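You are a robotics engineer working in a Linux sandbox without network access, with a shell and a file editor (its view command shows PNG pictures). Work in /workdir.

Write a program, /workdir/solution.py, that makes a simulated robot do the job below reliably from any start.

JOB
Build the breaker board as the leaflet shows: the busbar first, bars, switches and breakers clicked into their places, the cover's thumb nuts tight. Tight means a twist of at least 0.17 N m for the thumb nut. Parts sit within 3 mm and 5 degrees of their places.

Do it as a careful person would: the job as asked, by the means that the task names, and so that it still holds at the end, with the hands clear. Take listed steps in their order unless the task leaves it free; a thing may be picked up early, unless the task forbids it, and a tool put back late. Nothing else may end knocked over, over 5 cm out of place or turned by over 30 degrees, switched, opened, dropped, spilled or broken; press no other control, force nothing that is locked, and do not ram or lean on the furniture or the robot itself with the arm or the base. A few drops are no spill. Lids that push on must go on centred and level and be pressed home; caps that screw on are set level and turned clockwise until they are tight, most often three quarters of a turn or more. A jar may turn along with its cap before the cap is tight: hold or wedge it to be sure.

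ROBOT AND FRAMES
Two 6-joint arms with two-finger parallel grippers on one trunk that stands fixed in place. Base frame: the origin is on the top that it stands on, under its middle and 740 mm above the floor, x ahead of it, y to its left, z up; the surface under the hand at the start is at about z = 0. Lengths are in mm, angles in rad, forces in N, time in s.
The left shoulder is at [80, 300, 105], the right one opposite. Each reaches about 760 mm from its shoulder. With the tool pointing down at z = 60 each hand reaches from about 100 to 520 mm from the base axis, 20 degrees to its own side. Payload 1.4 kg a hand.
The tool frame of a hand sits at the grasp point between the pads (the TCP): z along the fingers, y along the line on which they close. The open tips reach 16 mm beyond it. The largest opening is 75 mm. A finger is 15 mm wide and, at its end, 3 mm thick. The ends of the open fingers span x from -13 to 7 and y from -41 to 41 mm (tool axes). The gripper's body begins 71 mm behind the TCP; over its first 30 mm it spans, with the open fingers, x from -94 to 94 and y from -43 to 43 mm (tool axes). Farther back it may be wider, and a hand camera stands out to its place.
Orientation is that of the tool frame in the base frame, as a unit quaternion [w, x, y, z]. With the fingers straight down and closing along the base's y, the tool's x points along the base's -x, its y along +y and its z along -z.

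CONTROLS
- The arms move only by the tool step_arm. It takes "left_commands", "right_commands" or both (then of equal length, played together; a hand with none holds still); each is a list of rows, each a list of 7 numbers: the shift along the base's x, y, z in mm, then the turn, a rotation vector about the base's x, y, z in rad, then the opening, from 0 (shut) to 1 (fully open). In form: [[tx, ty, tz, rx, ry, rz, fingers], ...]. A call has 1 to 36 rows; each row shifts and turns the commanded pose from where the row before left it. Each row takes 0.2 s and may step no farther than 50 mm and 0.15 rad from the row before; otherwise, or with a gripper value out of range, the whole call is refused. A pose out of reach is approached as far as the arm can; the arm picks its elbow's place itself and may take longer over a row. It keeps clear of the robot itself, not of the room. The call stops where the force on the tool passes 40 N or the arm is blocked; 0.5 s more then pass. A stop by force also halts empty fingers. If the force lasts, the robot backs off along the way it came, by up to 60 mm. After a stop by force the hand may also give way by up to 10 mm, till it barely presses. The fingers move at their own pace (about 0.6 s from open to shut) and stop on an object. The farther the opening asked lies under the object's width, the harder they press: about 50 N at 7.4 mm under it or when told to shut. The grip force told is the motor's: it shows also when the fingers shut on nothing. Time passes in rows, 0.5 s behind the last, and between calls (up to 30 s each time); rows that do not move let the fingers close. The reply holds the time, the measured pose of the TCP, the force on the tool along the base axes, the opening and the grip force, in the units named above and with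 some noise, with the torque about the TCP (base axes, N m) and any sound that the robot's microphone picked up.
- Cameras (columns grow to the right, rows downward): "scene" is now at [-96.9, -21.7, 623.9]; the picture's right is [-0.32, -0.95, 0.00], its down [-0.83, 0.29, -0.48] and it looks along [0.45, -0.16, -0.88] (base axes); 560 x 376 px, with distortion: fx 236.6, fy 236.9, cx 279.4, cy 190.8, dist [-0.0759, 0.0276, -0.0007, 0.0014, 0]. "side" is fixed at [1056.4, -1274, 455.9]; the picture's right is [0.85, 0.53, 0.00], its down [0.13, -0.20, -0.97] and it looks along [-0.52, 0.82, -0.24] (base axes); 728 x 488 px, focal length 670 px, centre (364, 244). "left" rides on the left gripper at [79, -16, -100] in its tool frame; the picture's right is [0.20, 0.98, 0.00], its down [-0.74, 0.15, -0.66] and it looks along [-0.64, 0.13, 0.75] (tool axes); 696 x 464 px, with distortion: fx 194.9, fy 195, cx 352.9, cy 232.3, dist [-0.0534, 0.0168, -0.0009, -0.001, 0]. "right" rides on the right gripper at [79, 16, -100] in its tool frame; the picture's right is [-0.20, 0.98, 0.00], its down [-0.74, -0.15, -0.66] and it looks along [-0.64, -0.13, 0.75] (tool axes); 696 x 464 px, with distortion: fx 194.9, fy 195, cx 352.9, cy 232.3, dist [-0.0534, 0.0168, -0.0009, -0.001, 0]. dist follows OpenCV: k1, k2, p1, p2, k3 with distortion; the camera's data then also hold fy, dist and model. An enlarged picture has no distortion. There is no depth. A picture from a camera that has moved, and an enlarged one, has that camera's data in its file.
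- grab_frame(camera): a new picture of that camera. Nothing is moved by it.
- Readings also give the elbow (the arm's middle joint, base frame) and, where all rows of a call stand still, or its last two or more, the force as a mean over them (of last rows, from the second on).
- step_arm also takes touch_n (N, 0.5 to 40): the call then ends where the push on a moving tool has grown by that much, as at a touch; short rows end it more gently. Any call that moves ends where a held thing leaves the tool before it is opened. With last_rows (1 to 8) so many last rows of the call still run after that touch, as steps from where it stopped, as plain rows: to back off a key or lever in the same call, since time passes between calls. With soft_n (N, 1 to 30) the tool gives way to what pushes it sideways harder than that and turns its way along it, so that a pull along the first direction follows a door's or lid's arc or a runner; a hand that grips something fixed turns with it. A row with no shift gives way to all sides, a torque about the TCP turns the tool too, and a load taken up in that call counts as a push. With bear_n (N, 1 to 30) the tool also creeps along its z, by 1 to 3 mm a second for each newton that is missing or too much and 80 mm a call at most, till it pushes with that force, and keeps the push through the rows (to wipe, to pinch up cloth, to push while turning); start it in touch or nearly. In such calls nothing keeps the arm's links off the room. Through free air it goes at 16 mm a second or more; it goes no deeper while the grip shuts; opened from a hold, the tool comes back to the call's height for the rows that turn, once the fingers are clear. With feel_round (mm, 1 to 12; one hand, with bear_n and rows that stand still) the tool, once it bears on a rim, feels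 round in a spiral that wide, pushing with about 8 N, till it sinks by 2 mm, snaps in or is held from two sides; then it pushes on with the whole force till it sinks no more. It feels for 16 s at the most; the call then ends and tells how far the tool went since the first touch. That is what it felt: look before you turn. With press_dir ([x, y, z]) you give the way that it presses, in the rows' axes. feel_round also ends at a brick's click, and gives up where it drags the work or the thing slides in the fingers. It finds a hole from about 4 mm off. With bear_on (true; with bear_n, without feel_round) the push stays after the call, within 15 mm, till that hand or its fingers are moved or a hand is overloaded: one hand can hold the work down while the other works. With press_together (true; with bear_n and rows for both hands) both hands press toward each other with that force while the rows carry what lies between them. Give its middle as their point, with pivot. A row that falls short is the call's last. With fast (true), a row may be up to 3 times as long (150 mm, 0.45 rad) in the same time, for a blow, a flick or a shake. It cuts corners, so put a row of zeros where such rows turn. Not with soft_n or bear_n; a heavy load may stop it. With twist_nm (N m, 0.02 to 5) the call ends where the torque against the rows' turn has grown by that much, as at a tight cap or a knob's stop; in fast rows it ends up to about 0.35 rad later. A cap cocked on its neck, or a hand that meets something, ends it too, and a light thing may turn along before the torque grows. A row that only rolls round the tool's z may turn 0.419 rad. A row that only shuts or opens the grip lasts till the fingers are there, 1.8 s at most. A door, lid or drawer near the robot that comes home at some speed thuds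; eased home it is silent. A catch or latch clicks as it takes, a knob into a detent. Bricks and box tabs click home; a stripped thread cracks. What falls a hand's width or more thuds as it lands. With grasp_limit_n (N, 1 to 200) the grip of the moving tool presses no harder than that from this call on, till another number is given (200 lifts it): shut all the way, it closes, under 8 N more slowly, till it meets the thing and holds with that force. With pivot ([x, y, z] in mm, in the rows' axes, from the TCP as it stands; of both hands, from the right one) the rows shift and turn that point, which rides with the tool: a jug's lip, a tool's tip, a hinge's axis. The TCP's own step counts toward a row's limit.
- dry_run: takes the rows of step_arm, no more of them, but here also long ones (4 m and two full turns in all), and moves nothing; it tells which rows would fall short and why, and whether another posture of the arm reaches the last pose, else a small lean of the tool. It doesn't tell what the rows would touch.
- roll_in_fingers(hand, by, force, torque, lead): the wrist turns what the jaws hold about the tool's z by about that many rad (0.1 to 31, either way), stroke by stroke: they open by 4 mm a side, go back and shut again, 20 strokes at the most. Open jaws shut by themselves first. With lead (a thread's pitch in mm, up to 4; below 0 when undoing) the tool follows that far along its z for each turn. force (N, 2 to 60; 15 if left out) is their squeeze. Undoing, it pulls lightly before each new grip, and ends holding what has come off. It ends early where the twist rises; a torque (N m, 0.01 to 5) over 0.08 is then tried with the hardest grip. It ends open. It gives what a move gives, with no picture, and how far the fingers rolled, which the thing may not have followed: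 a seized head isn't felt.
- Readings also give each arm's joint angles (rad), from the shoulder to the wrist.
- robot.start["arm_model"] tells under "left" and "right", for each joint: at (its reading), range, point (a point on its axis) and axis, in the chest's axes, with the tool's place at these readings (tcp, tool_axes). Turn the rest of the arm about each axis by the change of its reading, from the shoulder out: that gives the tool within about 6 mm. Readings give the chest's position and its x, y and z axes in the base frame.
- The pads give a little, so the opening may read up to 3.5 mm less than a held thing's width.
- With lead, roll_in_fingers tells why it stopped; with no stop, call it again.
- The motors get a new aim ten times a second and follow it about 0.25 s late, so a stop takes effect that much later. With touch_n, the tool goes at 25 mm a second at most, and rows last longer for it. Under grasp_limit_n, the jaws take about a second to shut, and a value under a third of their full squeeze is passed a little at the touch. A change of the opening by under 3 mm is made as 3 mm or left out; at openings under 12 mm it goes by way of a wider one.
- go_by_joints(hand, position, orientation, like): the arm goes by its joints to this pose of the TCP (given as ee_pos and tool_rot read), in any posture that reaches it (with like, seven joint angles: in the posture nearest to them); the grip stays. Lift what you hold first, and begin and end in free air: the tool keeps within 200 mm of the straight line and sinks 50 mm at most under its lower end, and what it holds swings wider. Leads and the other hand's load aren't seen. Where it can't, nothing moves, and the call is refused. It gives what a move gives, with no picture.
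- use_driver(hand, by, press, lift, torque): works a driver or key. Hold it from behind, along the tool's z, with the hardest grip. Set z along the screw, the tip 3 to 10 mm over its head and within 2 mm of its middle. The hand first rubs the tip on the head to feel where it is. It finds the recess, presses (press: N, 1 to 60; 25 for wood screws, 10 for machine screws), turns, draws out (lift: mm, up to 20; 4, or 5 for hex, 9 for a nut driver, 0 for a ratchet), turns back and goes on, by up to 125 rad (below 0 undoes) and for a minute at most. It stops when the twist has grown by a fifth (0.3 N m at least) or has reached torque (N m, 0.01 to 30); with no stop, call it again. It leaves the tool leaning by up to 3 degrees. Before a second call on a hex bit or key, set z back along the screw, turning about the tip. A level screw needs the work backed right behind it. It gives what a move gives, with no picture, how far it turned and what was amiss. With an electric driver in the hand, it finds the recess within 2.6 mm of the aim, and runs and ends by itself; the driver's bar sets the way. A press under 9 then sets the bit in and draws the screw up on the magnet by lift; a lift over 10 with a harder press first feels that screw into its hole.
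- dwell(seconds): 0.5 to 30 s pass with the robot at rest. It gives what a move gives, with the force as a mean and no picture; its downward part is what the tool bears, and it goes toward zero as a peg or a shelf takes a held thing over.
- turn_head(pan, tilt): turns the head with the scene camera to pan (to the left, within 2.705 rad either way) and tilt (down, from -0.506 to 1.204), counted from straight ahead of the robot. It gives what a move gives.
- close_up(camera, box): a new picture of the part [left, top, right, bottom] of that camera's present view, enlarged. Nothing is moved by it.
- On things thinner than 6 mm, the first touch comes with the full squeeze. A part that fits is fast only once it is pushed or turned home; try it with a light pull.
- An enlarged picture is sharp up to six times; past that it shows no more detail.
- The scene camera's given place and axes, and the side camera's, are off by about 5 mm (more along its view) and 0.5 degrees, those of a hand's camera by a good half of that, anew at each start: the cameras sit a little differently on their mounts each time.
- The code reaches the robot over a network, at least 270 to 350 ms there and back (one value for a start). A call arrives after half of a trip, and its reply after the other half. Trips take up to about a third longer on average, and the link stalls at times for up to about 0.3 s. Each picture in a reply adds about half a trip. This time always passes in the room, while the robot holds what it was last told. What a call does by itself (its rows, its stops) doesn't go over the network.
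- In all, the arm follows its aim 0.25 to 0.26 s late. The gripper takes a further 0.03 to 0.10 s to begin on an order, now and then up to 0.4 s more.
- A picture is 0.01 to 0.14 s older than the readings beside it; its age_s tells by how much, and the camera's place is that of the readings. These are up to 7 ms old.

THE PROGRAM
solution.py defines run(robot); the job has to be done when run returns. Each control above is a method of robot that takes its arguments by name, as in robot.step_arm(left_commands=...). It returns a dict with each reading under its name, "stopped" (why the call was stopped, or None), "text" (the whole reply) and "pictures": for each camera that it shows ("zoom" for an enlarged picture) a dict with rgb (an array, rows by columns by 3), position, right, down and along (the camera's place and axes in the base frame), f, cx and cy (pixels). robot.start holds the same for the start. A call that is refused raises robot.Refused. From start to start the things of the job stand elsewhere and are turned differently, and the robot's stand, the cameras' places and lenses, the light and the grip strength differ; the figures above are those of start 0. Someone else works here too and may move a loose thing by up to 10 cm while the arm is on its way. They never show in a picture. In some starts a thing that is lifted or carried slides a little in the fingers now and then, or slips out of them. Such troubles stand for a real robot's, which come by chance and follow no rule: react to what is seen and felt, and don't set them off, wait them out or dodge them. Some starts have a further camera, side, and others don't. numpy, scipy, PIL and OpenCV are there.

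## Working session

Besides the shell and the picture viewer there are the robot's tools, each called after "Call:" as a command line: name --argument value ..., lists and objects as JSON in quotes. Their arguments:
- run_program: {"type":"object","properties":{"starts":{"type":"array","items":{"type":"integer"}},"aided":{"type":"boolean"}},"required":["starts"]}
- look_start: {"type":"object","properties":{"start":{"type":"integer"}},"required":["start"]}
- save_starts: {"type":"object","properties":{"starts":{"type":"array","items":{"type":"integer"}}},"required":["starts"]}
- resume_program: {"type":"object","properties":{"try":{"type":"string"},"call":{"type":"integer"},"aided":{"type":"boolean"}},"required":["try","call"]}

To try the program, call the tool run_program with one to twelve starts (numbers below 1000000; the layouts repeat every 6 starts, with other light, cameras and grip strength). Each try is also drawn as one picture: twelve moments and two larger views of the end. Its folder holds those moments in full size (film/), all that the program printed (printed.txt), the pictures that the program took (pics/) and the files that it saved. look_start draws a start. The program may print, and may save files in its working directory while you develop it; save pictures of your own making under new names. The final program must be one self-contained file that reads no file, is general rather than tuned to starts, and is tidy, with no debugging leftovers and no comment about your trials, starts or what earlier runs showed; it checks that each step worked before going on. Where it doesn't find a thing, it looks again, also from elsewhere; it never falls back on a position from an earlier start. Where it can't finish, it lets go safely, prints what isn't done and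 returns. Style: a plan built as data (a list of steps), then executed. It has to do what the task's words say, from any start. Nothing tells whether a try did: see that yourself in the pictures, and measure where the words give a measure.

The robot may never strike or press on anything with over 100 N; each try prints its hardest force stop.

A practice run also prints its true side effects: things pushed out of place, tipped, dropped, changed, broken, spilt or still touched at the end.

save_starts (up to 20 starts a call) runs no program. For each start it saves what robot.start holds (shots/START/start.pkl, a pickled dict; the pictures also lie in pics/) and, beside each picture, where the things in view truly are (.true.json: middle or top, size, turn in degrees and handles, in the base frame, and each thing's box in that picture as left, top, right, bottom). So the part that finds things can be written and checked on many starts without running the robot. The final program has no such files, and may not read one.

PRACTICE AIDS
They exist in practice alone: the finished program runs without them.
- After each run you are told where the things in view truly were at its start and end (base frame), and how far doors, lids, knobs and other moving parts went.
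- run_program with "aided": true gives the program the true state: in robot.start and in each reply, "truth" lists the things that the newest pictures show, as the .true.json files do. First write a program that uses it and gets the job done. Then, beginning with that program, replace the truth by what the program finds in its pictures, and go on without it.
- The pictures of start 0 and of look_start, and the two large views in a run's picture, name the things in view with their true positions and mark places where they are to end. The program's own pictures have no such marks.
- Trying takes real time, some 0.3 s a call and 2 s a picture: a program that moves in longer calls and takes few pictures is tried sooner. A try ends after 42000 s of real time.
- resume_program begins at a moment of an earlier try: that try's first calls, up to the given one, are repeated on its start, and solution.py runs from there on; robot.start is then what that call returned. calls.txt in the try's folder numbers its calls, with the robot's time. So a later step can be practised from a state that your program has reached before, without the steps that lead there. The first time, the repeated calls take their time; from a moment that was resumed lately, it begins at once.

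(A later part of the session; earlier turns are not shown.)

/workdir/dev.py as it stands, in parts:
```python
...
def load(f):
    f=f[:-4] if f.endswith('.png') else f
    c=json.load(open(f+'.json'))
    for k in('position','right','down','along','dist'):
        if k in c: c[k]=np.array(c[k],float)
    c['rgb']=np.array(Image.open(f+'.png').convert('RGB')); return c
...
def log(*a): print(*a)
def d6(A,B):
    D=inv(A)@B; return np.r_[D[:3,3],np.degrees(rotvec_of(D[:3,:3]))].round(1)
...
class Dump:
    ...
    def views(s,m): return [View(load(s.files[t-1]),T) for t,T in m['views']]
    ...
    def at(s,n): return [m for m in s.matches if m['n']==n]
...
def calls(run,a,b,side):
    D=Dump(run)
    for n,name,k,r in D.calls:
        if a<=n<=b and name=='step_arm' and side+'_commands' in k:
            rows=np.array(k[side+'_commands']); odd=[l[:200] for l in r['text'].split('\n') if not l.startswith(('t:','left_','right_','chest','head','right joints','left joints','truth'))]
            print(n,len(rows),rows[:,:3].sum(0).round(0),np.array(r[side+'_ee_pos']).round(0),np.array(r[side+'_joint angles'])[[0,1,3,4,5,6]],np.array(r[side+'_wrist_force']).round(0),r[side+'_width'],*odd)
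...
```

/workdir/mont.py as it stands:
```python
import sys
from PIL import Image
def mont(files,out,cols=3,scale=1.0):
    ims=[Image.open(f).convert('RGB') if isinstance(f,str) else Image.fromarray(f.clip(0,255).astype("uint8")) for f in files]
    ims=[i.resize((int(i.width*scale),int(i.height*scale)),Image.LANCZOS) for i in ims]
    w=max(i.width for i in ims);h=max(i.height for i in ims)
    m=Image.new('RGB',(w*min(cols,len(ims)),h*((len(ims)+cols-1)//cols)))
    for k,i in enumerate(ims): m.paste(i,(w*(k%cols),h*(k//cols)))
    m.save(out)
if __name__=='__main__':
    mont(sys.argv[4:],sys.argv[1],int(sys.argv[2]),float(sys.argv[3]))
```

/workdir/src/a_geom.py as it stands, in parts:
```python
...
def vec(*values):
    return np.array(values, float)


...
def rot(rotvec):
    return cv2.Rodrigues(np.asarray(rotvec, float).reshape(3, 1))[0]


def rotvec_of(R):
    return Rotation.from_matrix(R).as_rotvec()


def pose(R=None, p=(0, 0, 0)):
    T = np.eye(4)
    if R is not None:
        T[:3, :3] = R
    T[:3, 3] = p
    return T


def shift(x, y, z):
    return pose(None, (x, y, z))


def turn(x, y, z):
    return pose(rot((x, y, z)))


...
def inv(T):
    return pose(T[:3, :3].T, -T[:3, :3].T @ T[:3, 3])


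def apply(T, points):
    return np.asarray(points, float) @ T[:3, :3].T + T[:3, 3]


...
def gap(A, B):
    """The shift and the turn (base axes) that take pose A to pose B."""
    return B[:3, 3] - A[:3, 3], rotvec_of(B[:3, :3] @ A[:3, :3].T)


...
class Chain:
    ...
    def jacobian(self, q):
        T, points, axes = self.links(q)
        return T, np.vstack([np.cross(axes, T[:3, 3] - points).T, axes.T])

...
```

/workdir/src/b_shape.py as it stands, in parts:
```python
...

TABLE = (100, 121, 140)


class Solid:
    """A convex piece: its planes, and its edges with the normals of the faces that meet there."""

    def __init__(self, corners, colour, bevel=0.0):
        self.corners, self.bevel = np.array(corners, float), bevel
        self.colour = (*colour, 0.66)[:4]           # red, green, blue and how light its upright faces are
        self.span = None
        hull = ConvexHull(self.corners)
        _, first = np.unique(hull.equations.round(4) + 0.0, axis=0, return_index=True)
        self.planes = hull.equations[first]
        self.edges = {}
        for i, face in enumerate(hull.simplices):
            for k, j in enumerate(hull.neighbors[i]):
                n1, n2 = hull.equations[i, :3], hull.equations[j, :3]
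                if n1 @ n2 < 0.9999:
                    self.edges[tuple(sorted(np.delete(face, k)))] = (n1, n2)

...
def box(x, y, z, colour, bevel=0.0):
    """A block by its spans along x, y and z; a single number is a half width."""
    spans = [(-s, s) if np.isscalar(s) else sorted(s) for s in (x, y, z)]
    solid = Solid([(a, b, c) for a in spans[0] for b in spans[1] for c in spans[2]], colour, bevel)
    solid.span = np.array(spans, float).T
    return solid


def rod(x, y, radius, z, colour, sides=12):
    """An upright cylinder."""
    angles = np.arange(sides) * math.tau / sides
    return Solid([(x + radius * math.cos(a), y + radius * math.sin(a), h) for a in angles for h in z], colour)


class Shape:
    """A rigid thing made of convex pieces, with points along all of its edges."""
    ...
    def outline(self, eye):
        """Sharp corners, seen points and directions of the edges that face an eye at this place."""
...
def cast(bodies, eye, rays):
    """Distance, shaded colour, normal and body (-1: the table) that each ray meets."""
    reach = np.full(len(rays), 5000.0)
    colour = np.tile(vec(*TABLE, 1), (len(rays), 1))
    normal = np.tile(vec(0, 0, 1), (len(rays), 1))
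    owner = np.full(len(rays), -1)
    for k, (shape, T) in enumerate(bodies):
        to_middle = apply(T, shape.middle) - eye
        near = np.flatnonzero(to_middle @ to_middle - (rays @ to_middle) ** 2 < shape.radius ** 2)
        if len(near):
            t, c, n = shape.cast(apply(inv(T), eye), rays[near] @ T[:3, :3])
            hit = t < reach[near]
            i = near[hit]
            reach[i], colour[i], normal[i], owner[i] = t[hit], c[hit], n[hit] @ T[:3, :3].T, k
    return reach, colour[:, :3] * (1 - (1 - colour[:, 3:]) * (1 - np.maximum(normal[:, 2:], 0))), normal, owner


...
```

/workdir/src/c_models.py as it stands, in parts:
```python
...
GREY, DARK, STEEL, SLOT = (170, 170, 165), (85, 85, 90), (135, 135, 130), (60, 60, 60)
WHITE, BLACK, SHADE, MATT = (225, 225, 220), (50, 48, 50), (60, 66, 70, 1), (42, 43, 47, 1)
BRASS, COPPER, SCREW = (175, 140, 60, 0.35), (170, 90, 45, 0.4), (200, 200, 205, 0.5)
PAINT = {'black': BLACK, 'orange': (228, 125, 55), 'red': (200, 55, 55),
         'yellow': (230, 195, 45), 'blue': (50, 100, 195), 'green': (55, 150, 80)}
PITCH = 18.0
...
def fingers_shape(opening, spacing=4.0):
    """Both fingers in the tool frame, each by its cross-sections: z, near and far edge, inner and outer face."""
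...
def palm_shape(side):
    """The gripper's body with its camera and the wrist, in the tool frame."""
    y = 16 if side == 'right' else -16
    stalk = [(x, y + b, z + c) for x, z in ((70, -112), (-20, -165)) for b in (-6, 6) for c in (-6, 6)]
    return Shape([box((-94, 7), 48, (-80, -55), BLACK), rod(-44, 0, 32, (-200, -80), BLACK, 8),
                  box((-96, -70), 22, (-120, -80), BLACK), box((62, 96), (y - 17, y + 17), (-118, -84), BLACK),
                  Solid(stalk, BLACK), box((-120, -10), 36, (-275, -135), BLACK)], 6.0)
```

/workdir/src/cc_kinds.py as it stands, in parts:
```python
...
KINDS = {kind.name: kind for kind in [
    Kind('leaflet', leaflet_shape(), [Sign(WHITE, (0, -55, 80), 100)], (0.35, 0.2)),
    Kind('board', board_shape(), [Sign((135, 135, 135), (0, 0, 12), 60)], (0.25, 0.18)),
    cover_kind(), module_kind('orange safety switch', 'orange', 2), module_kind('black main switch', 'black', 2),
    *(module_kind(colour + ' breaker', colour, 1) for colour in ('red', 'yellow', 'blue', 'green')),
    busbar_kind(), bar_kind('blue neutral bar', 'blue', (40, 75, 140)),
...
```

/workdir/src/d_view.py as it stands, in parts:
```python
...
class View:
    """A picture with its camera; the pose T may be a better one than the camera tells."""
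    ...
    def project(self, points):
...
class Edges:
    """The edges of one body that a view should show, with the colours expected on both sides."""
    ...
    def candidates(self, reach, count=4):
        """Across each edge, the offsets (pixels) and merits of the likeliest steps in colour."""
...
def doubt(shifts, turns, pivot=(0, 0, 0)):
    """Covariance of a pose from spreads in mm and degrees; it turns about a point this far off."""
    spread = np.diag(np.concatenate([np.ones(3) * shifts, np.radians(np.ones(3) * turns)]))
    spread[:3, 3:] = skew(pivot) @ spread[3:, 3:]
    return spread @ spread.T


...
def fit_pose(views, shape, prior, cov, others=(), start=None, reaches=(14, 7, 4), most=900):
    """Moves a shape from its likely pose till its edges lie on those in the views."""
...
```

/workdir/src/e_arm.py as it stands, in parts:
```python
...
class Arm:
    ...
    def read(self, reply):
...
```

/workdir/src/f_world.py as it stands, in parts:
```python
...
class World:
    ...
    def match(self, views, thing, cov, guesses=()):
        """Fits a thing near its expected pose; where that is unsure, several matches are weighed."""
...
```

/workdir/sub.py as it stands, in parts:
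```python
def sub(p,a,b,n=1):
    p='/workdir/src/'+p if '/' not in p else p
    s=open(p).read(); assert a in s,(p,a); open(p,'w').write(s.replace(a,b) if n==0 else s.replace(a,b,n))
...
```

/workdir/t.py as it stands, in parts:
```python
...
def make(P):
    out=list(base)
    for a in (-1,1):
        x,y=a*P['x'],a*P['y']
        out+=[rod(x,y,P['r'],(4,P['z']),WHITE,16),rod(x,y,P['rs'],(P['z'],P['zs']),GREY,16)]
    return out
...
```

View /workdir/pics/t.png

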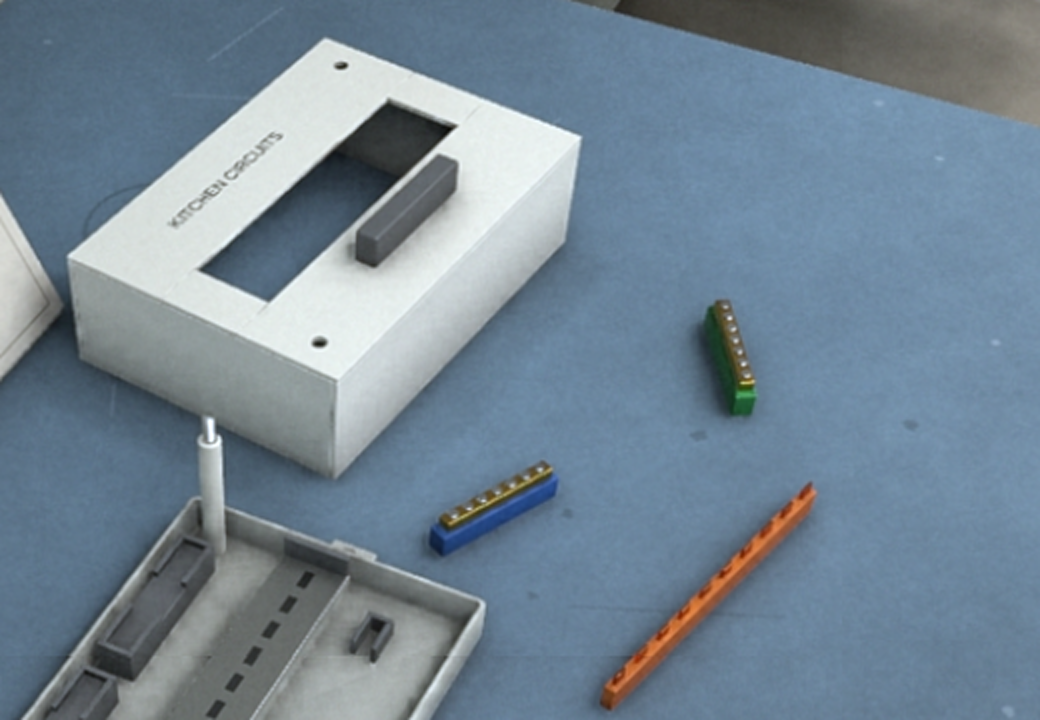

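```bash
cd /workdir && ./lg 041 83 455 620 'find (cover|orange|black|red|blue|green br|thumb|busbar)|truth (thumb|blue|green|red|orange|black|comb|breaker)|press|lined|match board' | cut -c1-170 | head -70; cat test_find2.py
```

```text
[455] truth yellow breaker [420.0, -165.0, 73.0] -45.0 {'tilt': 1, 'foot_top_z': [36.0, 111.0]} 
[456] truth yellow breaker [420.0, -165.0, 74.0] -45.0 {'tilt': 1, 'foot_top_z': [36.0, 111.0]} 
[457] match yellow breaker [(0.58, 338)] [0.1 0. -0.1 0.1 0. -0. ] 
[458] truth yellow breaker [417.0, -166.0, 73.0] -46.0 {'tilt': 1, 'foot_top_z': [35.0, 110.0]} 
[459] truth yellow breaker [417.0, -164.0, 72.0] -46.0 {'tilt': 1, 'foot_top_z': [34.0, 110.0]} 
[461] truth yellow breaker [417.0, -163.0, 72.0] -46.0 {'tilt': 2, 'foot_top_z': [34.0, 110.0]} 
[461] match yellow breaker [(0.59, 314)] [-0. -0.1 0.1 -0.1 -0. -0.1] 
[462] truth yellow breaker [416.0, -163.0, 72.0] -45.0 {'tilt': 2, 'foot_top_z': [34.0, 110.0]} 
[463] truth yellow breaker [417.0, -163.0, 72.0] -45.0 {'tilt': 2, 'foot_top_z': [34.0, 110.0]} 
[465] truth yellow breaker [418.0, -163.0, 71.0] -45.0 {'tilt': 2, 'foot_top_z': [33.0, 109.0]} 
[467] truth yellow breaker [418.0, -162.0, 71.0] -45.0 {'tilt': 2, 'foot_top_z': [33.0, 110.0]} 
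[468] truth yellow breaker [417.0, -162.0, 71.0] -45.0 {'tilt': 2, 'foot_top_z': [33.0, 110.0]} 
[470] truth yellow breaker [418.0, -162.0, 72.0] -45.0 {'tilt': 2, 'foot_top_z': [33.0, 110.0]} 
[471] truth yellow breaker [417.0, -162.0, 72.0] -45.0 {'tilt': 2, 'foot_top_z': [34.0, 110.0]} 
[472] truth yellow breaker [417.0, -163.0, 64.0] -45.0 {'tilt': 2, 'foot_top_z': [26.0, 101.0]} 
[475] truth yellow breaker [417.0, -162.0, 64.0] -45.0 {'tilt': 2, 'foot_top_z': [26.0, 101.0]} 
[476] truth yellow breaker [418.0, -162.0, 64.0] -45.0 {'tilt': 2, 'foot_top_z': [26.0, 101.0]} 
[478] match yellow breaker [(0.6, 269)] [-0.2 0. 0.1 -0. 0.2 -0.2] 
[478] dipped [0.5 0.4 1.1 -0.4 1.3 0.4] [-3.1 -1.3 5.1] 
[480] truth yellow breaker [418.0, -162.0, 63.0] -45.0 {'tilt': 2, 'foot_top_z': [26.0, 101.0]} 
[481] truth yellow breaker [417.0, -162.0, 62.0] -45.0 {'tilt': 1, 'foot_top_z': [25.0, 100.0]} 
[481] ! step_arm None ['heard: snap'] 
[483] truth yellow breaker [416.0, -162.0, 62.0] -45.0 {'tilt': 0, 'foot_top_z': [25.0, 100.0]} 
[486] match yellow breaker [(0.54, 256)] [0.2 -0. -0.1 -0. -0.1 0.4] 
[486] seated yellow breaker [0.2 -0. -0.1 -0. -0. 0.4] 
[486] STEP 7 yellow breaker t=778 
[486] MOVE yellow breaker [45.4 94.9] left cost 4.9 tip [2. 0. 50.] tilt 6 lean 0 w 45 [130. 40.] 
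[486] travel right [200. -607. 124.] height 145 spare 1.0 margins [13. 22.] 
[487] travel left [52. 91. 111.] height 0 spare 0.0 margins [22. 21.] 
[491] match yellow breaker [(0.64, 618)] [-4.7 2.6 4.1 0. 0.4 -0.2] 
[491] match blue breaker [(0.63, 270)] [0.7 2.3 0.5 0.1 -0.3 -0.2] 
[494] match yellow breaker [(0.63, 616)] [-0.9 -0.2 -0.2 0.1 0.3 -0.1] 
[498] truth yellow breaker [50.0, 95.0, 37.0] -30.0 {'tilt': 1, 'foot_top_z': [0.0, 75.0]} 
[499] at grasp [0.4 -0.1 -0.1 0.2 -0.1 -0.3] [0. -0.7 0.7] 
[500] truth yellow breaker [49.0, 95.0, 38.0] -30.0 {'tilt': 0, 'foot_top_z': [1.0, 76.0]} 
[501] truth yellow breaker [50.0, 97.0, 62.0] -30.0 {'tilt': 0, 'foot_top_z': [25.0, 100.0]} 
[503] match yellow breaker [(0.57, 570)] [-0.2 -1.1 1.9 -0.6 -0.1 0.2] 
[503] in hand [-0.9 -0.4 -0. -0.2 0.1 -0.1] 44.5 
[503] travel left [129. 44. 94.] height 145 spare 0.6 margins [16. 22.] 
[504] truth yellow breaker [74.0, 62.0, 9.0] -117.0 {'tilt': 90, 'foot_top_z': [0.0, 17.0]} 
[504] ! step_arm stopped in row 6 (left hand): the held thing left the tool; the commanded pose is now the measured one ['stopped in row 6 (left hand): the held thing lef
[504] TROUBLE a part has slipped out of the fingers 
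[505] truth yellow breaker [74.0, 62.0, 9.0] 152.0 {'tilt': 90, 'foot_top_z': [0.0, 17.0]} 
[506] travel left [389. 294. 113.] height 0 spare -0.3 margins [2. 22.] 
[519] find yellow breaker [(0.27, [125.0, -427.0], [0.0, 1.0, -0.0]), (0.27, [535.0, -54.0], [-0.0, 1.0, -0.0]), (0.26, [535.0, -53.0], [0.0, -1.0, -0.0])] 
[530] find yellow breaker [(0.76, [40.0, 81.0], [-1.0, 0.0, -0.0]), (0.76, [40.0, 81.0], [-1.0, 0.0, -0.0]), (0.27, [540.0, -54.0], [0.0, -1.0, 0.0])] 
[530] STEP 7 yellow breaker t=864 
[530] MOVE blue breaker [135.4 101.9] left cost 1.3 tip [2. 0. 50.] tilt 4 lean 0 w 45 [280. 70.] 
[530] travel left [134. 104. 111.] height 0 spare -0.3 margins [22. 20.] 
[533] match blue breaker [(0.65, 579)] [-3.7 -0.2 0.1 -0.1 0.1 0.2] 
[533] match green breaker [(0.67, 356)] [-3.1 -0.4 -0. 0.1 0.1 -0.1] 
[533] match yellow breaker [(0.55, 267)] [-0.2 -0.7 -3.6 0.1 -0.1 0. ] 
[536] match blue breaker [(0.64, 579)] [-0.2 0.6 -0.1 0.1 0.1 -0. ] 
[539] at grasp [0.2 -0.2 0.6 -0.2 0.4 0.2] [-1. 0.6 0.3] 
[541] truth yellow breaker [74.0, 62.0, 9.0] 150.0 {'tilt': 90, 'foot_top_z': [0.0, 17.0]} 
[543] match blue breaker [(0.59, 564)] [0.3 -0.4 -0.2 -0.1 0. 0.2] 
[543] in hand [1.8 -0.4 1.7 -0.3 -0.8 0.4] 44.5 
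[543] travel left [280. 70. 92.] height 120 spare -0.5 margins [6. 22.] 
[546] match blue breaker [(0.39, 582)] [0.7 -0. 0.1 -0. -0.9 0. ] 
[549] put down [-1.2 -2.7 -0.8 -1.2 0.7 0.2] [-1.8 1.2 2.9] 
[554] match blue breaker [(0.54, 607)] [-1.8 1.4 -0.1 0.5 -0.1 -0.1] 
[554] MOVE yellow breaker [37.3 82.2] right cost 21.8 tip [2. 0. 55.] tilt 88 lean 0 w 45 [70.2 -88. ] 
[554] travel left [389. 293. 114.] height 120 spare 1.0 margins [7. 22.] 
[555] travel right [86. 53. 67.] height 145 spare 1 margins [22. 19.] 
[559] match yellow breaker [(0.72, 522)] [-2.4 -2.2 -4.2 -0.9 0.2 0.5] 
[562] match yellow breaker [(0.73, 523)] [-1. -0.1 0.3 -0.1 0. 0.1] 
[563] at grasp [-0.5 -0.3 -0.8 -0.2 0.1 -0.2] [0.9 0. 1.2] 
[564] truth yellow breaker [74.0, 62.0, 9.0] -158.0 {'tilt': 90, 'foot_top_z': [0.0, 17.0]} 
[565] truth yellow breaker [74.0, 63.0, 22.0] -9.0 {'tilt': 89, 'foot_top_z': [12.0, 32.0]} 
[567] match yellow breaker [(0.75, 523)] [0.8 0.5 -0.5 0.3 -0.4 0.1] 
exec(open('/workdir/dev.py').read())
import sys,time
def log(*a): pass
for s in eval(sys.argv[2]):
    run=f'{sys.argv[1]}_start{s}'; v=pano1(run); w=Dump(run).world(15); w.fixed=[]; w.loose=[]; w.board=None; t0=time.time(); sc=[]
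    def log(*a):
        if a[0]=='find' and a[2] and not np.isscalar(a[2][0]): sc.append((a[1],[x[0] for x in a[2]]))
    w.find_fixed(v); w.find_loose(v); tr=truth(s%6); bad=[]
    for t in w.fixed+w.loose:
        if t.kind.name=='board': continue
        u=min((u for u in tr if t.kind.name in u['name']),key=lambda u:np.linalg.norm(np.array(u['centre'][:2])-t.T[:2,3]))
        e=np.linalg.norm(np.array(u['centre'][:2])-t.T[:2,3]); da=(np.degrees(yaw_of(t.T))-u['yaw']+180/t.kind.folds)%(360/t.kind.folds)-180/t.kind.folds
        if e>20 or (abs(da)>6 and t.kind.folds<3) or not t.upright(): bad.append((t.kind.name,round(e),round(da)))
    print(s,len(w.fixed),dict(w.missing()),bad,[(n[:7],x[:3]) for n,x in sc if sys.argv[3] in n],f'{time.time()-t0:.0f}s',flush=True)
```

```bash
cd /workdir && ./lg 041 83 567 720 'find |truth (thumb|blue|green|red|orange|black|comb|breaker)|press|lined|match board' | cut -c1-230 | head -40; cat > /tmp/b6.py <<'E'
exec(open('/workdir/dev.py').read())
calls('041_start83',563,580,'right')
E
python3 /tmp/b6.py
```

```text
[567] match yellow breaker [(0.75, 523)] [0.8 0.5 -0.5 0.3 -0.4 0.1] 
[567] in hand [1.4 0.6 -0.8 0.7 -0.4 -0.3] 44.5 
[567] travel right [116. -122. 51.] height 120 spare 1.0 margins [2. 22.] 
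[568] truth yellow breaker [105.0, -113.0, 43.0] -36.0 {'tilt': 87, 'foot_top_z': [33.0, 53.0]} 
[570] match yellow breaker [(0.77, 511)] [3.5 -0. 0.3 -0. -3.2 0.8] 
[571] truth yellow breaker [109.0, -111.0, 17.0] -80.0 {'tilt': 90, 'foot_top_z': [8.0, 26.0]} 
[572] truth yellow breaker [106.0, -113.0, 11.0] -139.0 {'tilt': 91, 'foot_top_z': [0.0, 22.0]} 
[572] put down [-1.4 -3.3 -2. 0.2 0.7 -2.9] [-0.5 -3.2 7.6] 
[573] truth yellow breaker [106.0, -112.0, 11.0] -142.0 {'tilt': 91, 'foot_top_z': [0.0, 22.0]} 
[574] truth yellow breaker [105.0, -112.0, 9.0] 143.0 {'tilt': 90, 'foot_top_z': [0.0, 17.0]} 
[577] match yellow breaker [(0.72, 535)] [2.8 0. 0.6 0.4 -0.8 1.6] 
[577] MOVE yellow breaker [64.9 -89.8] right cost 8.3 tip [2. 0. 57.] tilt 53 lean 0 w 45 [70. -110.] 
[577] travel right [140. -146. 55.] height 300 spare -9.7 margins [19. 22.] 
[583] match yellow breaker [(0.65, 572)] [-1.4 0.3 -2.6 -0.3 1.1 -0.8] 
[590] match yellow breaker [(0.59, 555)] [-1. -0.7 -1.1 -0.3 0.2 -0.2] 
[591] at grasp [0.8 0.3 -0.3 0. -0.2 0.6] [0.4 -1.5 1.3] 
[592] truth yellow breaker [105.0, -113.0, 9.0] 168.0 {'tilt': 90, 'foot_top_z': [0.0, 17.0]} 
[593] truth yellow breaker [106.0, -110.0, 35.0] 48.0 {'tilt': 90, 'foot_top_z': [26.0, 45.0]} 
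[595] truth yellow breaker [106.0, -109.0, 37.0] 47.0 {'tilt': 90, 'foot_top_z': [27.0, 47.0]} 
[597] match yellow breaker [(0.44, 441)] [-0.5 0.8 0.4 1. 0. 0.2] 
[597] in hand [-0.5 0.4 0.1 0.5 -0.2 0.6] 44.5 
[597] travel right [78. -116. 95.] height 300 spare -21.1 margins [22 22] 
[597] TROUBLE there is no free way 
[598] truth yellow breaker [106.0, -109.0, 62.0] 47.0 {'tilt': 90, 'foot_top_z': [52.0, 72.0]} 
[598] travel right [78. -86. 95.] height 300 spare -18.5 margins [22 22] 
[598] TROUBLE there is no free way 
[599] truth yellow breaker [106.0, -109.0, 88.0] 47.0 {'tilt': 90, 'foot_top_z': [77.0, 98.0]} 
[599] travel right [78. -86. 95.] height 300 spare -18.1 margins [22 22] 
[599] TROUBLE there is no free way 
[600] truth yellow breaker [106.0, -108.0, 113.0] 47.0 {'tilt': 90, 'foot_top_z': [102.0, 123.0]} 
[600] travel right [78. -86. 95.] height 300 spare -17.3 margins [22 22] 
[600] TROUBLE there is no free way 
[601] truth yellow breaker [104.0, -109.0, 138.0] 64.0 {'tilt': 92, 'foot_top_z': [120.0, 156.0]} 
[601] travel right [78. -86. 95.] height 300 spare -13.1 margins [22 22] 
[601] TROUBLE there is no free way 
[602] truth yellow breaker [104.0, -109.0, 139.0] 64.0 {'tilt': 92, 'foot_top_z': [121.0, 157.0]} 
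[602] travel right [78. -86. 95.] height 300 spare -12.8 margins [22 22] 
[602] TROUBLE there is no free way 
[603] truth yellow breaker [105.0, -109.0, 139.0] 64.0 {'tilt': 92, 'foot_top_z': [121.0, 157.0]} 
[603] travel right [78. -86. 95.] height 300 spare -12.8 margins [22 22] 
563 6 [ -2.  -3. -42.] [98. 38. 24.] [1.31 0.3  1.89 0.97 1.52 1.81] [1. 0. 1.] 61.2
564 3 [0. 0. 0.] [98. 39. 24.] [1.31 0.3  1.89 0.97 1.53 1.81] [ 1. -2.  4.] 44.5
565 5 [ 2.  7. 46.] [98. 39. 39.] [1.32 0.28 1.85 1.03 1.54 1.81] [-2. -1. -8.] 44.5
568 24 [  25. -176.   -5.] [ 124. -134.   58.] [ 0.89 -0.3   2.36  1.14  1.5   1.48] [-0.  1.  1.] 44.5
571 6 [  3.   1. -27.] [ 128. -133.   32.] [ 0.83 -0.24  2.44  1.01  1.46  1.44] [0. 0. 0.] 44.5
572 8 [-1. -3. -8.] [ 126. -134.   26.] [ 0.84 -0.18  2.43  1.01  1.45  1.44] [ 0. -3.  9.] 44.5
573 8 [3. 4. 8.] [ 125. -133.   26.] [ 0.84 -0.18  2.43  1.01  1.45  1.44] [ 0. -0. -1.] 44.5
574 3 [0. 0. 0.] [ 125. -133.   26.] [ 0.84 -0.18  2.43  1.01  1.45  1.44] [ 1. -0.  0.] 60.5
575 5 [ 6.  1. 32.] [ 129. -130.   54.] [ 0.83 -0.24  2.35  1.12  1.45  1.44] [-1.  0. -2.] 60.5
578 36 [ 13. -30.  30.] [ 150. -158.   90.] [ 0.66 -0.24  2.21  1.42  0.98 -1.81] [0. 2. 1.] 60.5
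579 7 [  5.   7. -40.] [ 151. -154.   54.] [ 0.64 -0.22  2.34  1.26  0.96 -1.94] [-0.  0.  1.] 60.5
```

```bash
cd /workdir && cp -r src src_bak5 && cat > /tmp/c1.py <<'E'
exec(open('/workdir/dev.py').read())
import sys,re
# collect "laid" busbar matches and "seated" bars
cases=[]
for f in sorted(glob.glob('/workdir/runs/04[01]_start*/log.txt')):
    run=f.split('/')[3]
    if 'start82' in run: continue
    D=None; tr=None
    for l in open(f):
        if 'STEP 3 ' in l: break
        if 'truth comb' in l: tr=[float(x) for x in re.findall(r'-?\d+\.?\d*',l)[1:]]
        m=re.match(r'\[(\d+)\] +(laid|seated (busbar|blue|green))',l)
        if m:
            D=D or Dump(run); n=int(m[1]); ms=[x for x in D.at(n) if x['name']!='board']
            if not ms: continue
            mm=ms[-1]; B=[T for nme,T in mm['others'] if nme=='board'][0]
            place={'bus':(0,-36.4,4),'blu':(-48,64,18),'gre':(48,64,18)}[mm['name'][:3]]
            vs=D.views(mm)
            for v in vs: v.smooth=None
            cases.append(dict(run=run,n=n,name=mm['name'],kind=m[2],views=[(v.__dict__) for v in vs],others=[(nm,T) for nm,T in mm['others']],arms=mm['arms'],merged=mm['merged'],seat=B@shift(*place),prior=mm['prior'],truth=tr))
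pickle.dump(cases,open('/tmp/cases.pkl','wb')); print(len(cases))
E
python3 /tmp/c1.py
cat > /tmp/c2.py <<'E'
exec(open('/workdir/dev.py').read())
import sys
cases=pickle.load(open('/tmp/cases.pkl','rb'))
def prep(c):
    vs=[]
    for d in c['views']:
        v=View.__new__(View); v.__dict__.update(d); v.smooth=cv2.GaussianBlur(v.rgb.astype(np.float32),(0,0),0.7); vs.append(v)
    oth=[(KINDS[n].shape,T) for n,T in c['others']]+[b for side,o,T in c['arms'] for b in((fingers_shape(round(o)),T),(palm_shape(side),T))]
    return vs,oth
def evaluate(sel,shape_of=lambda n:KINDS[n].shape,verbose=False):
    rng=np.random.default_rng(0); R=[]
    for c in cases:
        if not sel(c): continue
        vs,oth=prep(c); S=shape_of(c['name']); seat=c['seat']
        if np.abs(d6(seat,c['prior'])[5])>90: seat=seat@turn(0,0,np.pi)
        A=np.kron(np.eye(2),seat[:3,:3]); cov=A@doubt((3,1,3),(2,3,1))@A.T
        for k in range(2):
            e=rng.normal(size=6)*(0.8,0.4,0.8,.02,.008,.005); P=seat@pose(rot(e[3:]),e[:3])
            f=fit_pose(vs[:1],S,P,cov,oth,None,(5,3),600); f=fit_pose(vs,S,P,cov,oth,f.T,(7,4,3),600)
            D=inv(seat)@f.T; R.append([*D[:3,3],*np.degrees(rotvec_of(D[:3,:3])),f.score])
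            if verbose: print(c['run'],c['n'],np.round(R[-1],2))
    R=np.array(R); print('mean',R.mean(0),'sd',R.std(0),len(R),flush=True)
good=lambda c:c['name']=='busbar' and c['kind']=='laid' and c['truth'][2]==14
bad=lambda c:c['name']=='busbar' and c['kind']=='laid' and c['truth'][2]>14
bars=lambda c:c['name']!='busbar'
_cast=cast
def sheen(power,gain,grey):
    def cast2(bodies,eye,rays):
        reach,colour,normal,owner=_cast(bodies,eye,rays)
        F=np.minimum(1,gain*(1-np.abs((normal*rays).sum(1,keepdims=True)))**power)*(owner>=0)[:,None]*(np.abs(normal[:,2:])<0.5)
        return reach,colour*(1-F)+F*np.array(grey),normal,owner
    globals()['cast']=cast2
if __name__=='__main__' and len(sys.argv)>1:
    for args in [None,(5,1,(100,100,100)),(5,1.5,(100,100,100)),(5,1.5,(80,80,80))]:
        if args: sheen(*args)
        print(args); evaluate(good); evaluate(bars)
E
time python3 /tmp/c2.py go
```

```text
101
None
mean [ 1.23 -0.56 -0.7  -2.04 -0.83  0.21  0.3 ] sd [0.79 0.61 0.29 1.99 0.85 0.19 0.03] 38
mean [-0.38 -0.44  1.46 -0.49 -0.11 -0.04  0.33] sd [1.74 1.14 1.41 2.91 0.81 0.27 0.04] 90
(5, 1, (100, 100, 100))
mean [ 0.89 -0.5  -0.55 -1.92 -0.48  0.12  0.31] sd [0.77 0.57 0.27 1.9  0.83 0.2  0.04] 38
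mean [-0.71 -0.1   1.75  0.24  0.1  -0.05  0.38] sd [1.16 0.7  1.04 1.75 0.55 0.2  0.03] 90
(5, 1.5, (100, 100, 100))
mean [ 0.74 -0.2  -0.47 -0.74 -0.24  0.1   0.29] sd [0.67 0.52 0.2  1.75 0.58 0.14 0.03] 38
mean [-0.74 -0.18  1.77 -0.05  0.14 -0.05  0.39] sd [0.61 0.29 0.58 0.57 0.32 0.2  0.03] 90
(5, 1.5, (80, 80, 80))
mean [ 0.81 -0.2  -0.49 -0.73 -0.33  0.12  0.29] sd [0.68 0.53 0.22 1.69 0.59 0.14 0.03] 38
mean [-0.79 -0.15  1.8   0.04  0.12 -0.06  0.37] sd [1.44 0.88 1.25 2.23 0.66 0.22 0.04] 90
real	1m3.466s
user	1m3.207s
sys	0m0.356s
```

```bash
cd /workdir && cat > /tmp/c3.py <<'E'
import sys; sys.argv=sys.argv[:1]
exec(open('/tmp/c2.py').read())
ims=[]
for c in [c for c in cases if good(c)][::2][:8]:
    vs,oth=prep(c); v=vs[1]; u=v.project(apply(c['seat'],[(-66,0,14)]))[0]
    x0,y0=int(max(0,u[0]-70)),int(max(0,u[1]-190))
    raw=cv2.resize(v.rgb[y0:y0+380,x0:x0+140],None,fx=1.7,fy=1.7,interpolation=cv2.INTER_CUBIC)
    ims.append(np.clip(raw*1.2,0,255).astype('u1'))
mont(ims,'/workdir/pics/t.png',8)
E
python3 /tmp/c3.py
```

```text
(no output)
```

View /workdir/pics/t.png

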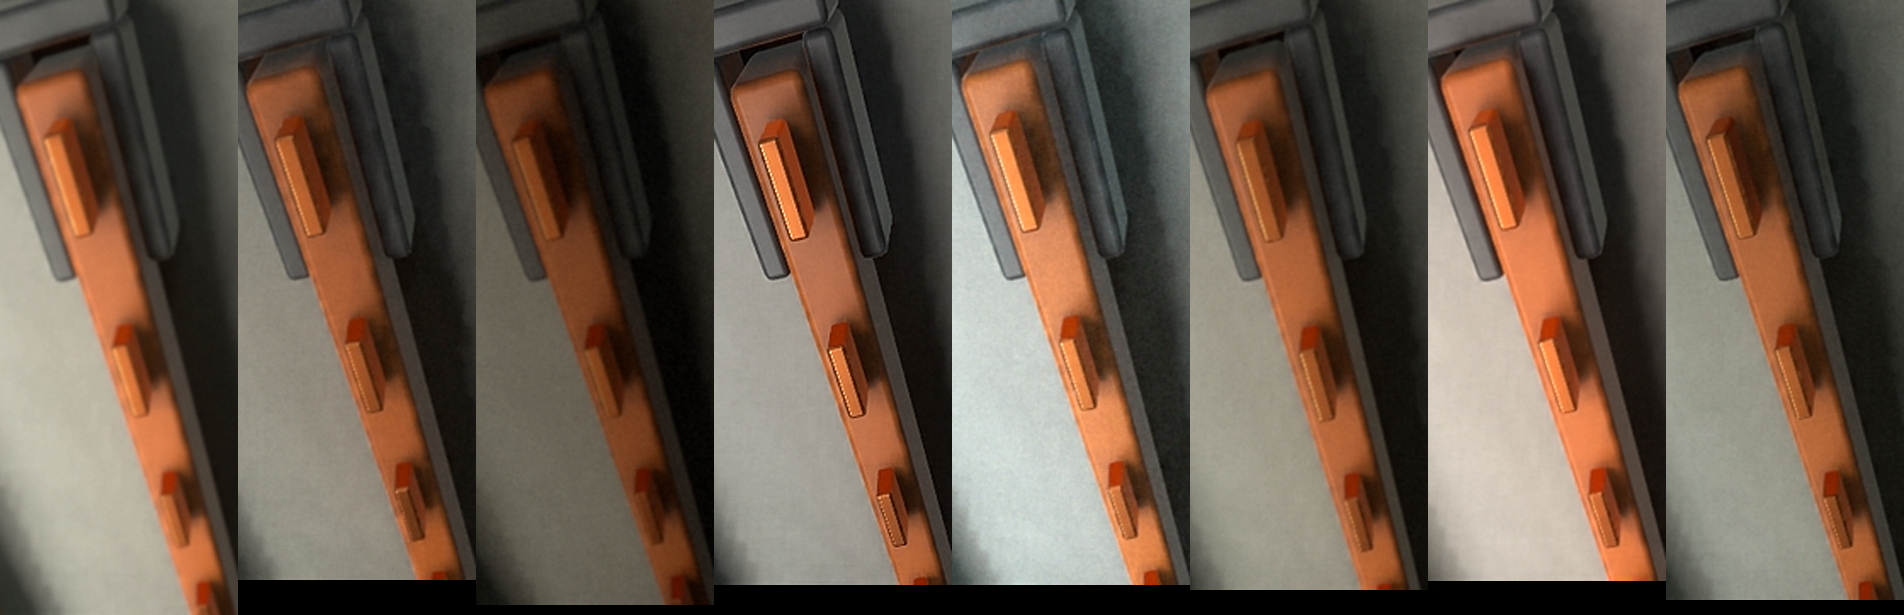

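```bash
cd /workdir && cat > /tmp/e1.py <<'E'
from sub import *
sub('src/b_shape.py','''TABLE = (100, 121, 140)

''','''TABLE = (100, 121, 140)
SHEEN = 100.0                                       # the grey that a glossy face takes on when seen nearly edge on


def finish(colour, shade=0.66, gloss=0.0):
    """A surface: its colour from above, the share of that which its upright faces keep, and their gloss."""
    return np.r_[colour, np.ones(3) * shade, gloss]

''')
sub('src/b_shape.py','''        self.colour = (*colour, 0.66)[:4]           # red, green, blue and how light its upright faces are
''','''        self.colour = finish(colour) if len(colour) == 3 else colour
''')
sub('src/b_shape.py','np.tile(vec(*TABLE, 1), (len(rays), 1))','np.tile(finish(TABLE), (len(rays), 1))')
sub('src/b_shape.py','''    return reach, colour[:, :3] * (1 - (1 - colour[:, 3:]) * (1 - np.maximum(normal[:, 2:], 0))), normal, owner
''','''    upright = 1 - np.maximum(normal[:, 2:], 0)
    sheen = np.minimum(1, colour[:, 6:] * (1 - np.abs((normal * rays).sum(1, keepdims=True))) ** 5) * upright
    shaded = colour[:, :3] * (1 - (1 - colour[:, 3:6]) * upright)
    return reach, shaded + sheen * (SHEEN - shaded), normal, owner
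''')
sub('src/c_models.py','(60, 66, 70, 1), (42, 43, 47, 1)','finish((60, 66, 70), 1), finish((42, 43, 47), 1)')
sub('src/c_models.py','BRASS, COPPER, SCREW = (175, 140, 60, 0.35), (170, 90, 45, 0.4), (200, 200, 205, 0.5)\n',
'BRASS, SCREW = finish((175, 140, 60), 0.35), finish((200, 200, 205), 0.5)\nCOPPER = finish((228, 120, 50), (0.62, 0.4, 0.25))\n')
E
cat sub.py; PYTHONPATH=. python3 /tmp/e1.py
cat > /tmp/c4.py <<'E'
import sys; sys.argv=sys.argv[:1]
exec(open('/tmp/c2.py').read())
def bus(gloss=1.5,cop=COPPER,bev=0.7,L=88,W=3.5,H=14,tl=3.9,tw=0.95,th=20):
    teeth = [box((x - tl, x + tl), tw, (H, th), cop) for x in (np.arange(10) - 4.5) * PITCH]
    return Shape([box(L, W, (0, H), finish(PAINT['orange'],gloss=gloss), bev)] + teeth, 2.0)
for k in [dict(),dict(gloss=2),dict(gloss=2.5),dict(gloss=2,bev=1),dict(gloss=2,bev=0.4),dict(gloss=2,cop=finish((228,120,50),(0.7,0.55,0.4)))]:
    S=bus(**k); print(k); evaluate(good,lambda n:S)
S=bus(gloss=2); evaluate(bad,lambda n:S,True)
E
time python3 /tmp/c4.py
```

```text
def sub(p,a,b,n=1):
    p='/workdir/src/'+p if '/' not in p else p
    s=open(p).read(); assert a in s,(p,a); open(p,'w').write(s.replace(a,b) if n==0 else s.replace(a,b,n))
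def cut(p,a,b,new):
    """replace from the start of a up to the start of b (b=None: the end)"""
    p='/workdir/src/'+p if '/' not in p else p
    s=open(p).read(); i=s.index(a); j=len(s) if b is None else s.index(b,i+1); open(p,'w').write(s[:i]+new+s[j:])
{}
mean [ 0.43  0.4  -0.24  1.87  0.24 -0.06  0.33] sd [0.6  0.39 0.33 1.46 0.45 0.14 0.04] 38
{'gloss': 2}
mean [ 0.38  0.47 -0.19  2.12  0.3  -0.08  0.33] sd [0.61 0.41 0.33 1.64 0.48 0.14 0.04] 38
{'gloss': 2.5}
mean [ 0.28  0.56 -0.14  2.51  0.45 -0.12  0.32] sd [0.48 0.43 0.29 1.63 0.42 0.11 0.04] 38
{'gloss': 2, 'bev': 1}
mean [ 0.1   0.38  0.01  1.69  0.61 -0.17  0.33] sd [0.52 0.38 0.35 1.31 0.42 0.14 0.04] 38
{'gloss': 2, 'bev': 0.4}
mean [ 0.59  0.64 -0.27  2.72  0.03  0.02  0.32] sd [0.48 0.44 0.29 1.75 0.4  0.11 0.04] 38
{'gloss': 2, 'cop': array([228.  , 120.  ,  50.  ,   0.7 ,   0.55,   0.4 ,   0.  ])}
mean [ 0.34  0.5  -0.17  2.22  0.35 -0.09  0.33] sd [0.54 0.37 0.3  1.38 0.41 0.13 0.04] 38
040_start60 67 [-2.04  0.93  4.93  2.77  3.26 -0.64  0.31]
040_start60 67 [-2.22  0.31  5.11 -0.38  3.42 -0.64  0.44]
040_start60 98 [-3.36  0.15  4.37  0.2   3.07 -0.23  0.33]
040_start60 98 [-1.19  0.18  2.99  1.44  1.48  0.08  0.3 ]
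041_start72 66 [-2.48  0.19  4.72  0.03  3.12 -0.25  0.32]
041_start72 66 [-2.96  0.14  5.61 -1.72  3.59 -0.38  0.4 ]
041_start73 60 [-0.63  0.1   3.73  0.67  0.89  0.26  0.31]
041_start73 60 [ 1.21 -2.01  2.66 -7.07 -1.27  0.68  0.32]
041_start73 119 [ 1.31 -0.19  3.79 -0.15 -0.41 -0.63  0.06]
041_start73 119 [-2.97  0.21  3.08  2.7   1.36 -0.84  0.08]
041_start74 69 [-2.63  0.11  4.45  1.1   3.2  -0.32  0.3 ]
041_start74 69 [-2.61  0.09  4.47  1.    3.16 -0.31  0.3 ]
041_start74 103 [-2.57 -1.    4.61 -2.28  2.29  0.1   0.28]
041_start74 103 [-3.22 -0.13  4.76  1.1   3.5  -0.24  0.43]
041_start74 142 [-2.24  0.37  4.1   1.45  2.4  -0.04  0.29]
041_start74 142 [-3.09  0.32  4.48  0.92  3.19 -0.17  0.3 ]
041_start80 77 [-0.85 -0.47  3.29 -1.15  0.78  0.25  0.34]
041_start80 77 [-3.83  0.13  4.59  0.4   3.99 -0.42  0.37]
041_start80 111 [-3.35  0.21  4.58  1.1   3.26 -0.29  0.37]
041_start80 111 [-0.99 -0.18  3.81 -0.09  0.72  0.23  0.48]
041_start80 167 [-1.28  0.02  2.2  -3.67  1.79 -1.17  0.34]
041_start80 167 [-2.29  0.03  1.79 -3.42  1.1  -1.06  0.37]
041_start80 202 [-3.73 -0.65  2.88  0.13  0.51  0.29  0.33]
041_start80 202 [-4.15 -0.76  3.08 -0.41  0.95  0.2   0.34]
mean [-2.17 -0.08  3.92 -0.22  2.06 -0.23  0.32] sd [1.39 0.56 0.96 2.13 1.39 0.44 0.09] 24
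real	0m30.110s
user	0m29.940s
sys	0m0.328s
```

```bash
cd /workdir && python3 - <<'E'
import json,glob
seen=set()
for f in glob.glob('/workdir/shots/0/pics/*.true.json'):
    for u in json.load(open(f))['things']:
        if u['name'] not in seen: seen.add(u['name']); print(u['name'],u['size'])
E
cat > /tmp/c5.py <<'E'
import sys; sys.argv=sys.argv[:1]
exec(open('/tmp/c2.py').read())
def bundle2(make,P,free,sel,cov6,spacing,iters=(6,5,4,4,3,3),prior=1.):
    P=dict(P); n=len(free); data=[]
    for c in cases:
        if sel(c):
            vs,oth=prep(c); seat=c['seat']
            if np.abs(d6(seat,c['prior'])[5])>90: seat=seat@turn(0,0,np.pi)
            A=np.kron(np.eye(2),seat[:3,:3]); data.append([vs,oth,seat,A@cov6@A.T,seat,c['name']])
    for reach in iters:
        A=np.eye(n)/prior**2; b=np.zeros(n); sc=[]; cache={}
        for d in data:
            vs,oth,seat,cov,T,name=d
            if name not in cache: cache[name]=Shape(make(P,name),spacing),[Shape(make({**P,k:P[k]+1e-4},name),spacing) for k in free]
            S,Sd=cache[name]
            f=fit_pose(vs,S,seat,cov,oth,T,reaches=(reach,),most=1500); T=d[4]=f.T; sc.append(f.score)
            H=np.zeros((6+n,6+n)); g=np.zeros(6+n)
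            for v in vs:
                e=Edges(v,S,T,oth,1500)
                if len(e)<5: continue
                pl,me=e.candidates(reach); sig=np.hypot(.6,.2*e.scale*reach/3)
                like=me*np.exp(-.5*(pl/sig[:,None]/1.5)**2); sh=like/(like.sum(1,keepdims=True)+.1)
                eye=apply(inv(T),v.T[:3,3]); J=e.jacobian(T,T[:3,3])
                Jd=np.stack([(((s.outline(eye)[1][e.index]-e.local)@T[:3,:3].T)*J[:,:3]).sum(1)/1e-4 for s in Sd],1)
                J=np.hstack([J,Jd]); w=e.weight/sig**2*.15
                H+=J.T@(J*(w*sh.sum(1))[:,None]); g+=J.T@(w*(sh*pl).sum(1))
            g[:6]+=np.linalg.solve(cov,np.concatenate(gap(T,seat)))
            K=np.linalg.inv(H[:6,:6]+np.linalg.inv(cov))
            A+=H[6:,6:]-H[6:,:6]@K@H[:6,6:]; b+=g[6:]-H[6:,:6]@K@g[:6]
        dd=np.linalg.solve(A,b)
        for k,x in zip(free,dd): P[k]+=x
    sd=np.sqrt(np.diag(np.linalg.inv(A)))
    print(' '.join(f'{k}={P[k]:.2f}({s:.2f})' for k,s in zip(free,sd)),'score',np.mean(sc).round(3),np.mean([d6(d[2],d[4]) for d in data],0))
    return P
def bus(P,name=None):
    teeth = [box((x - P['tl'], x + P['tl']), P['tw'], (14, P['th']), COPPER) for x in (np.arange(10) - 4.5) * PITCH]
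    return [box(P['L'], P['W'], (0, 14), finish(PAINT['orange'],gloss=1.7), P['bev'])] + teeth
def bar(P,name):
    colour=name.split()[0]
    screws = [rod(k * P['per'], 0, P['sr'], (P['bh'], P['sh']), SCREW) for k in range(-3, 4)]
    return [box(P['L'], P['W'], (0, P['H']), finish(PAINT[colour],gloss=1.7), P['bev']), box(P['bl'], P['bw'], (P['H'], P['bh']), BRASS, 0.3)] + screws
if __name__=='__main__':
    P=bundle2(bus,dict(L=88.0,W=3.5,bev=0.9,tl=3.9,tw=0.95,th=20.0),['bev','tl','tw','th','W'],good,doubt((0.6,0.3,0.15),(0.4,0.1,0.2)),2.037)
    S=Shape(bus(P),2.0); evaluate(good,lambda n:S)
    P0=dict(L=38.,W=6.,H=12.,bev=1.,bl=34.,bw=3.9,bh=18.,sh=19.3,sr=2.7,per=28/3)
    SS={n:Shape(bar(P0,n),1.5) for n in('blue neutral bar','green earth bar')}; evaluate(bars,SS.get)
    P=bundle2(bar,P0,['W','H','bev','bl','bw','bh','sh','sr','per'],bars,doubt((0.4,0.3,0.2),(0.4,0.2,0.3)),1.537)
    SS={n:Shape(bar(P,n),1.5) for n in('blue neutral bar','green earth bar')}; evaluate(bars,SS.get)
E
time python3 /tmp/c5.py; grep -h "truth \(blue neutral\|green earth\)" runs/040_start6[1-5]/log.txt | tail -3
```

```text
comb busbar [176.0, 7.0, 20.0]
breaker board cover [240.0, 170.0, 82.0]
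blue neutral bar [76.0, 12.0, 19.0]
green earth bar [76.0, 12.0, 19.0]
black main switch [35.0, 84.0, 75.0]
orange safety switch [35.0, 84.0, 75.0]
red breaker [17.0, 84.0, 75.0]
yellow breaker [17.0, 84.0, 75.0]
blue breaker [17.0, 84.0, 75.0]
green breaker [17.0, 84.0, 75.0]
thumb nut [25.0, 25.0, 18.0]
torch [167.0, 44.0, 44.0]
leaflet [420.0, 193.0, 265.0]
bev=-0.78(0.26) tl=4.11(0.06) tw=0.69(0.03) th=19.48(0.10) W=2.95(0.06) score 0.341 [ 0.64 -0.08  0.02 -0.07  0.   -0.05]
mean [ 0.7  -1.2   0.21 -4.53 -0.04 -0.    0.35] sd [0.48 0.8  0.11 3.1  0.35 0.12 0.04] 38
mean [-0.39 -0.22  1.48  0.16 -0.03 -0.03  0.37] sd [0.79 0.31 0.73 0.72 0.4  0.2  0.03] 90
W=6.15(0.04) H=13.38(0.08) bev=0.98(0.18) bl=34.09(0.04) bw=3.93(0.01) bh=19.24(0.06) sh=20.46(0.06) sr=2.67(0.01) per=9.37(0.01) score 0.358 [-0.14 -0.3   0.02 -0.04 -0.06 -0.  ]
mean [-0.59 -0.35  0.36 -0.4   0.11 -0.04  0.36] sd [0.75 0.37 0.56 0.44 0.31 0.22 0.04] 90
[181]       truth green earth bar [489.0, -144.0, 29.0] -45.0 {'tilt': 1, 'foot_top_z': [19.0, 39.0]}
[183]       truth green earth bar [490.0, -144.0, 29.0] -45.0 {'tilt': 0, 'foot_top_z': [19.0, 38.0]}
[187]       truth green earth bar [489.0, -144.0, 28.0] -45.0 {'tilt': 0, 'foot_top_z': [18.0, 37.0]}
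real	0m48.437s
user	0m48.259s
sys	0m0.335s
```

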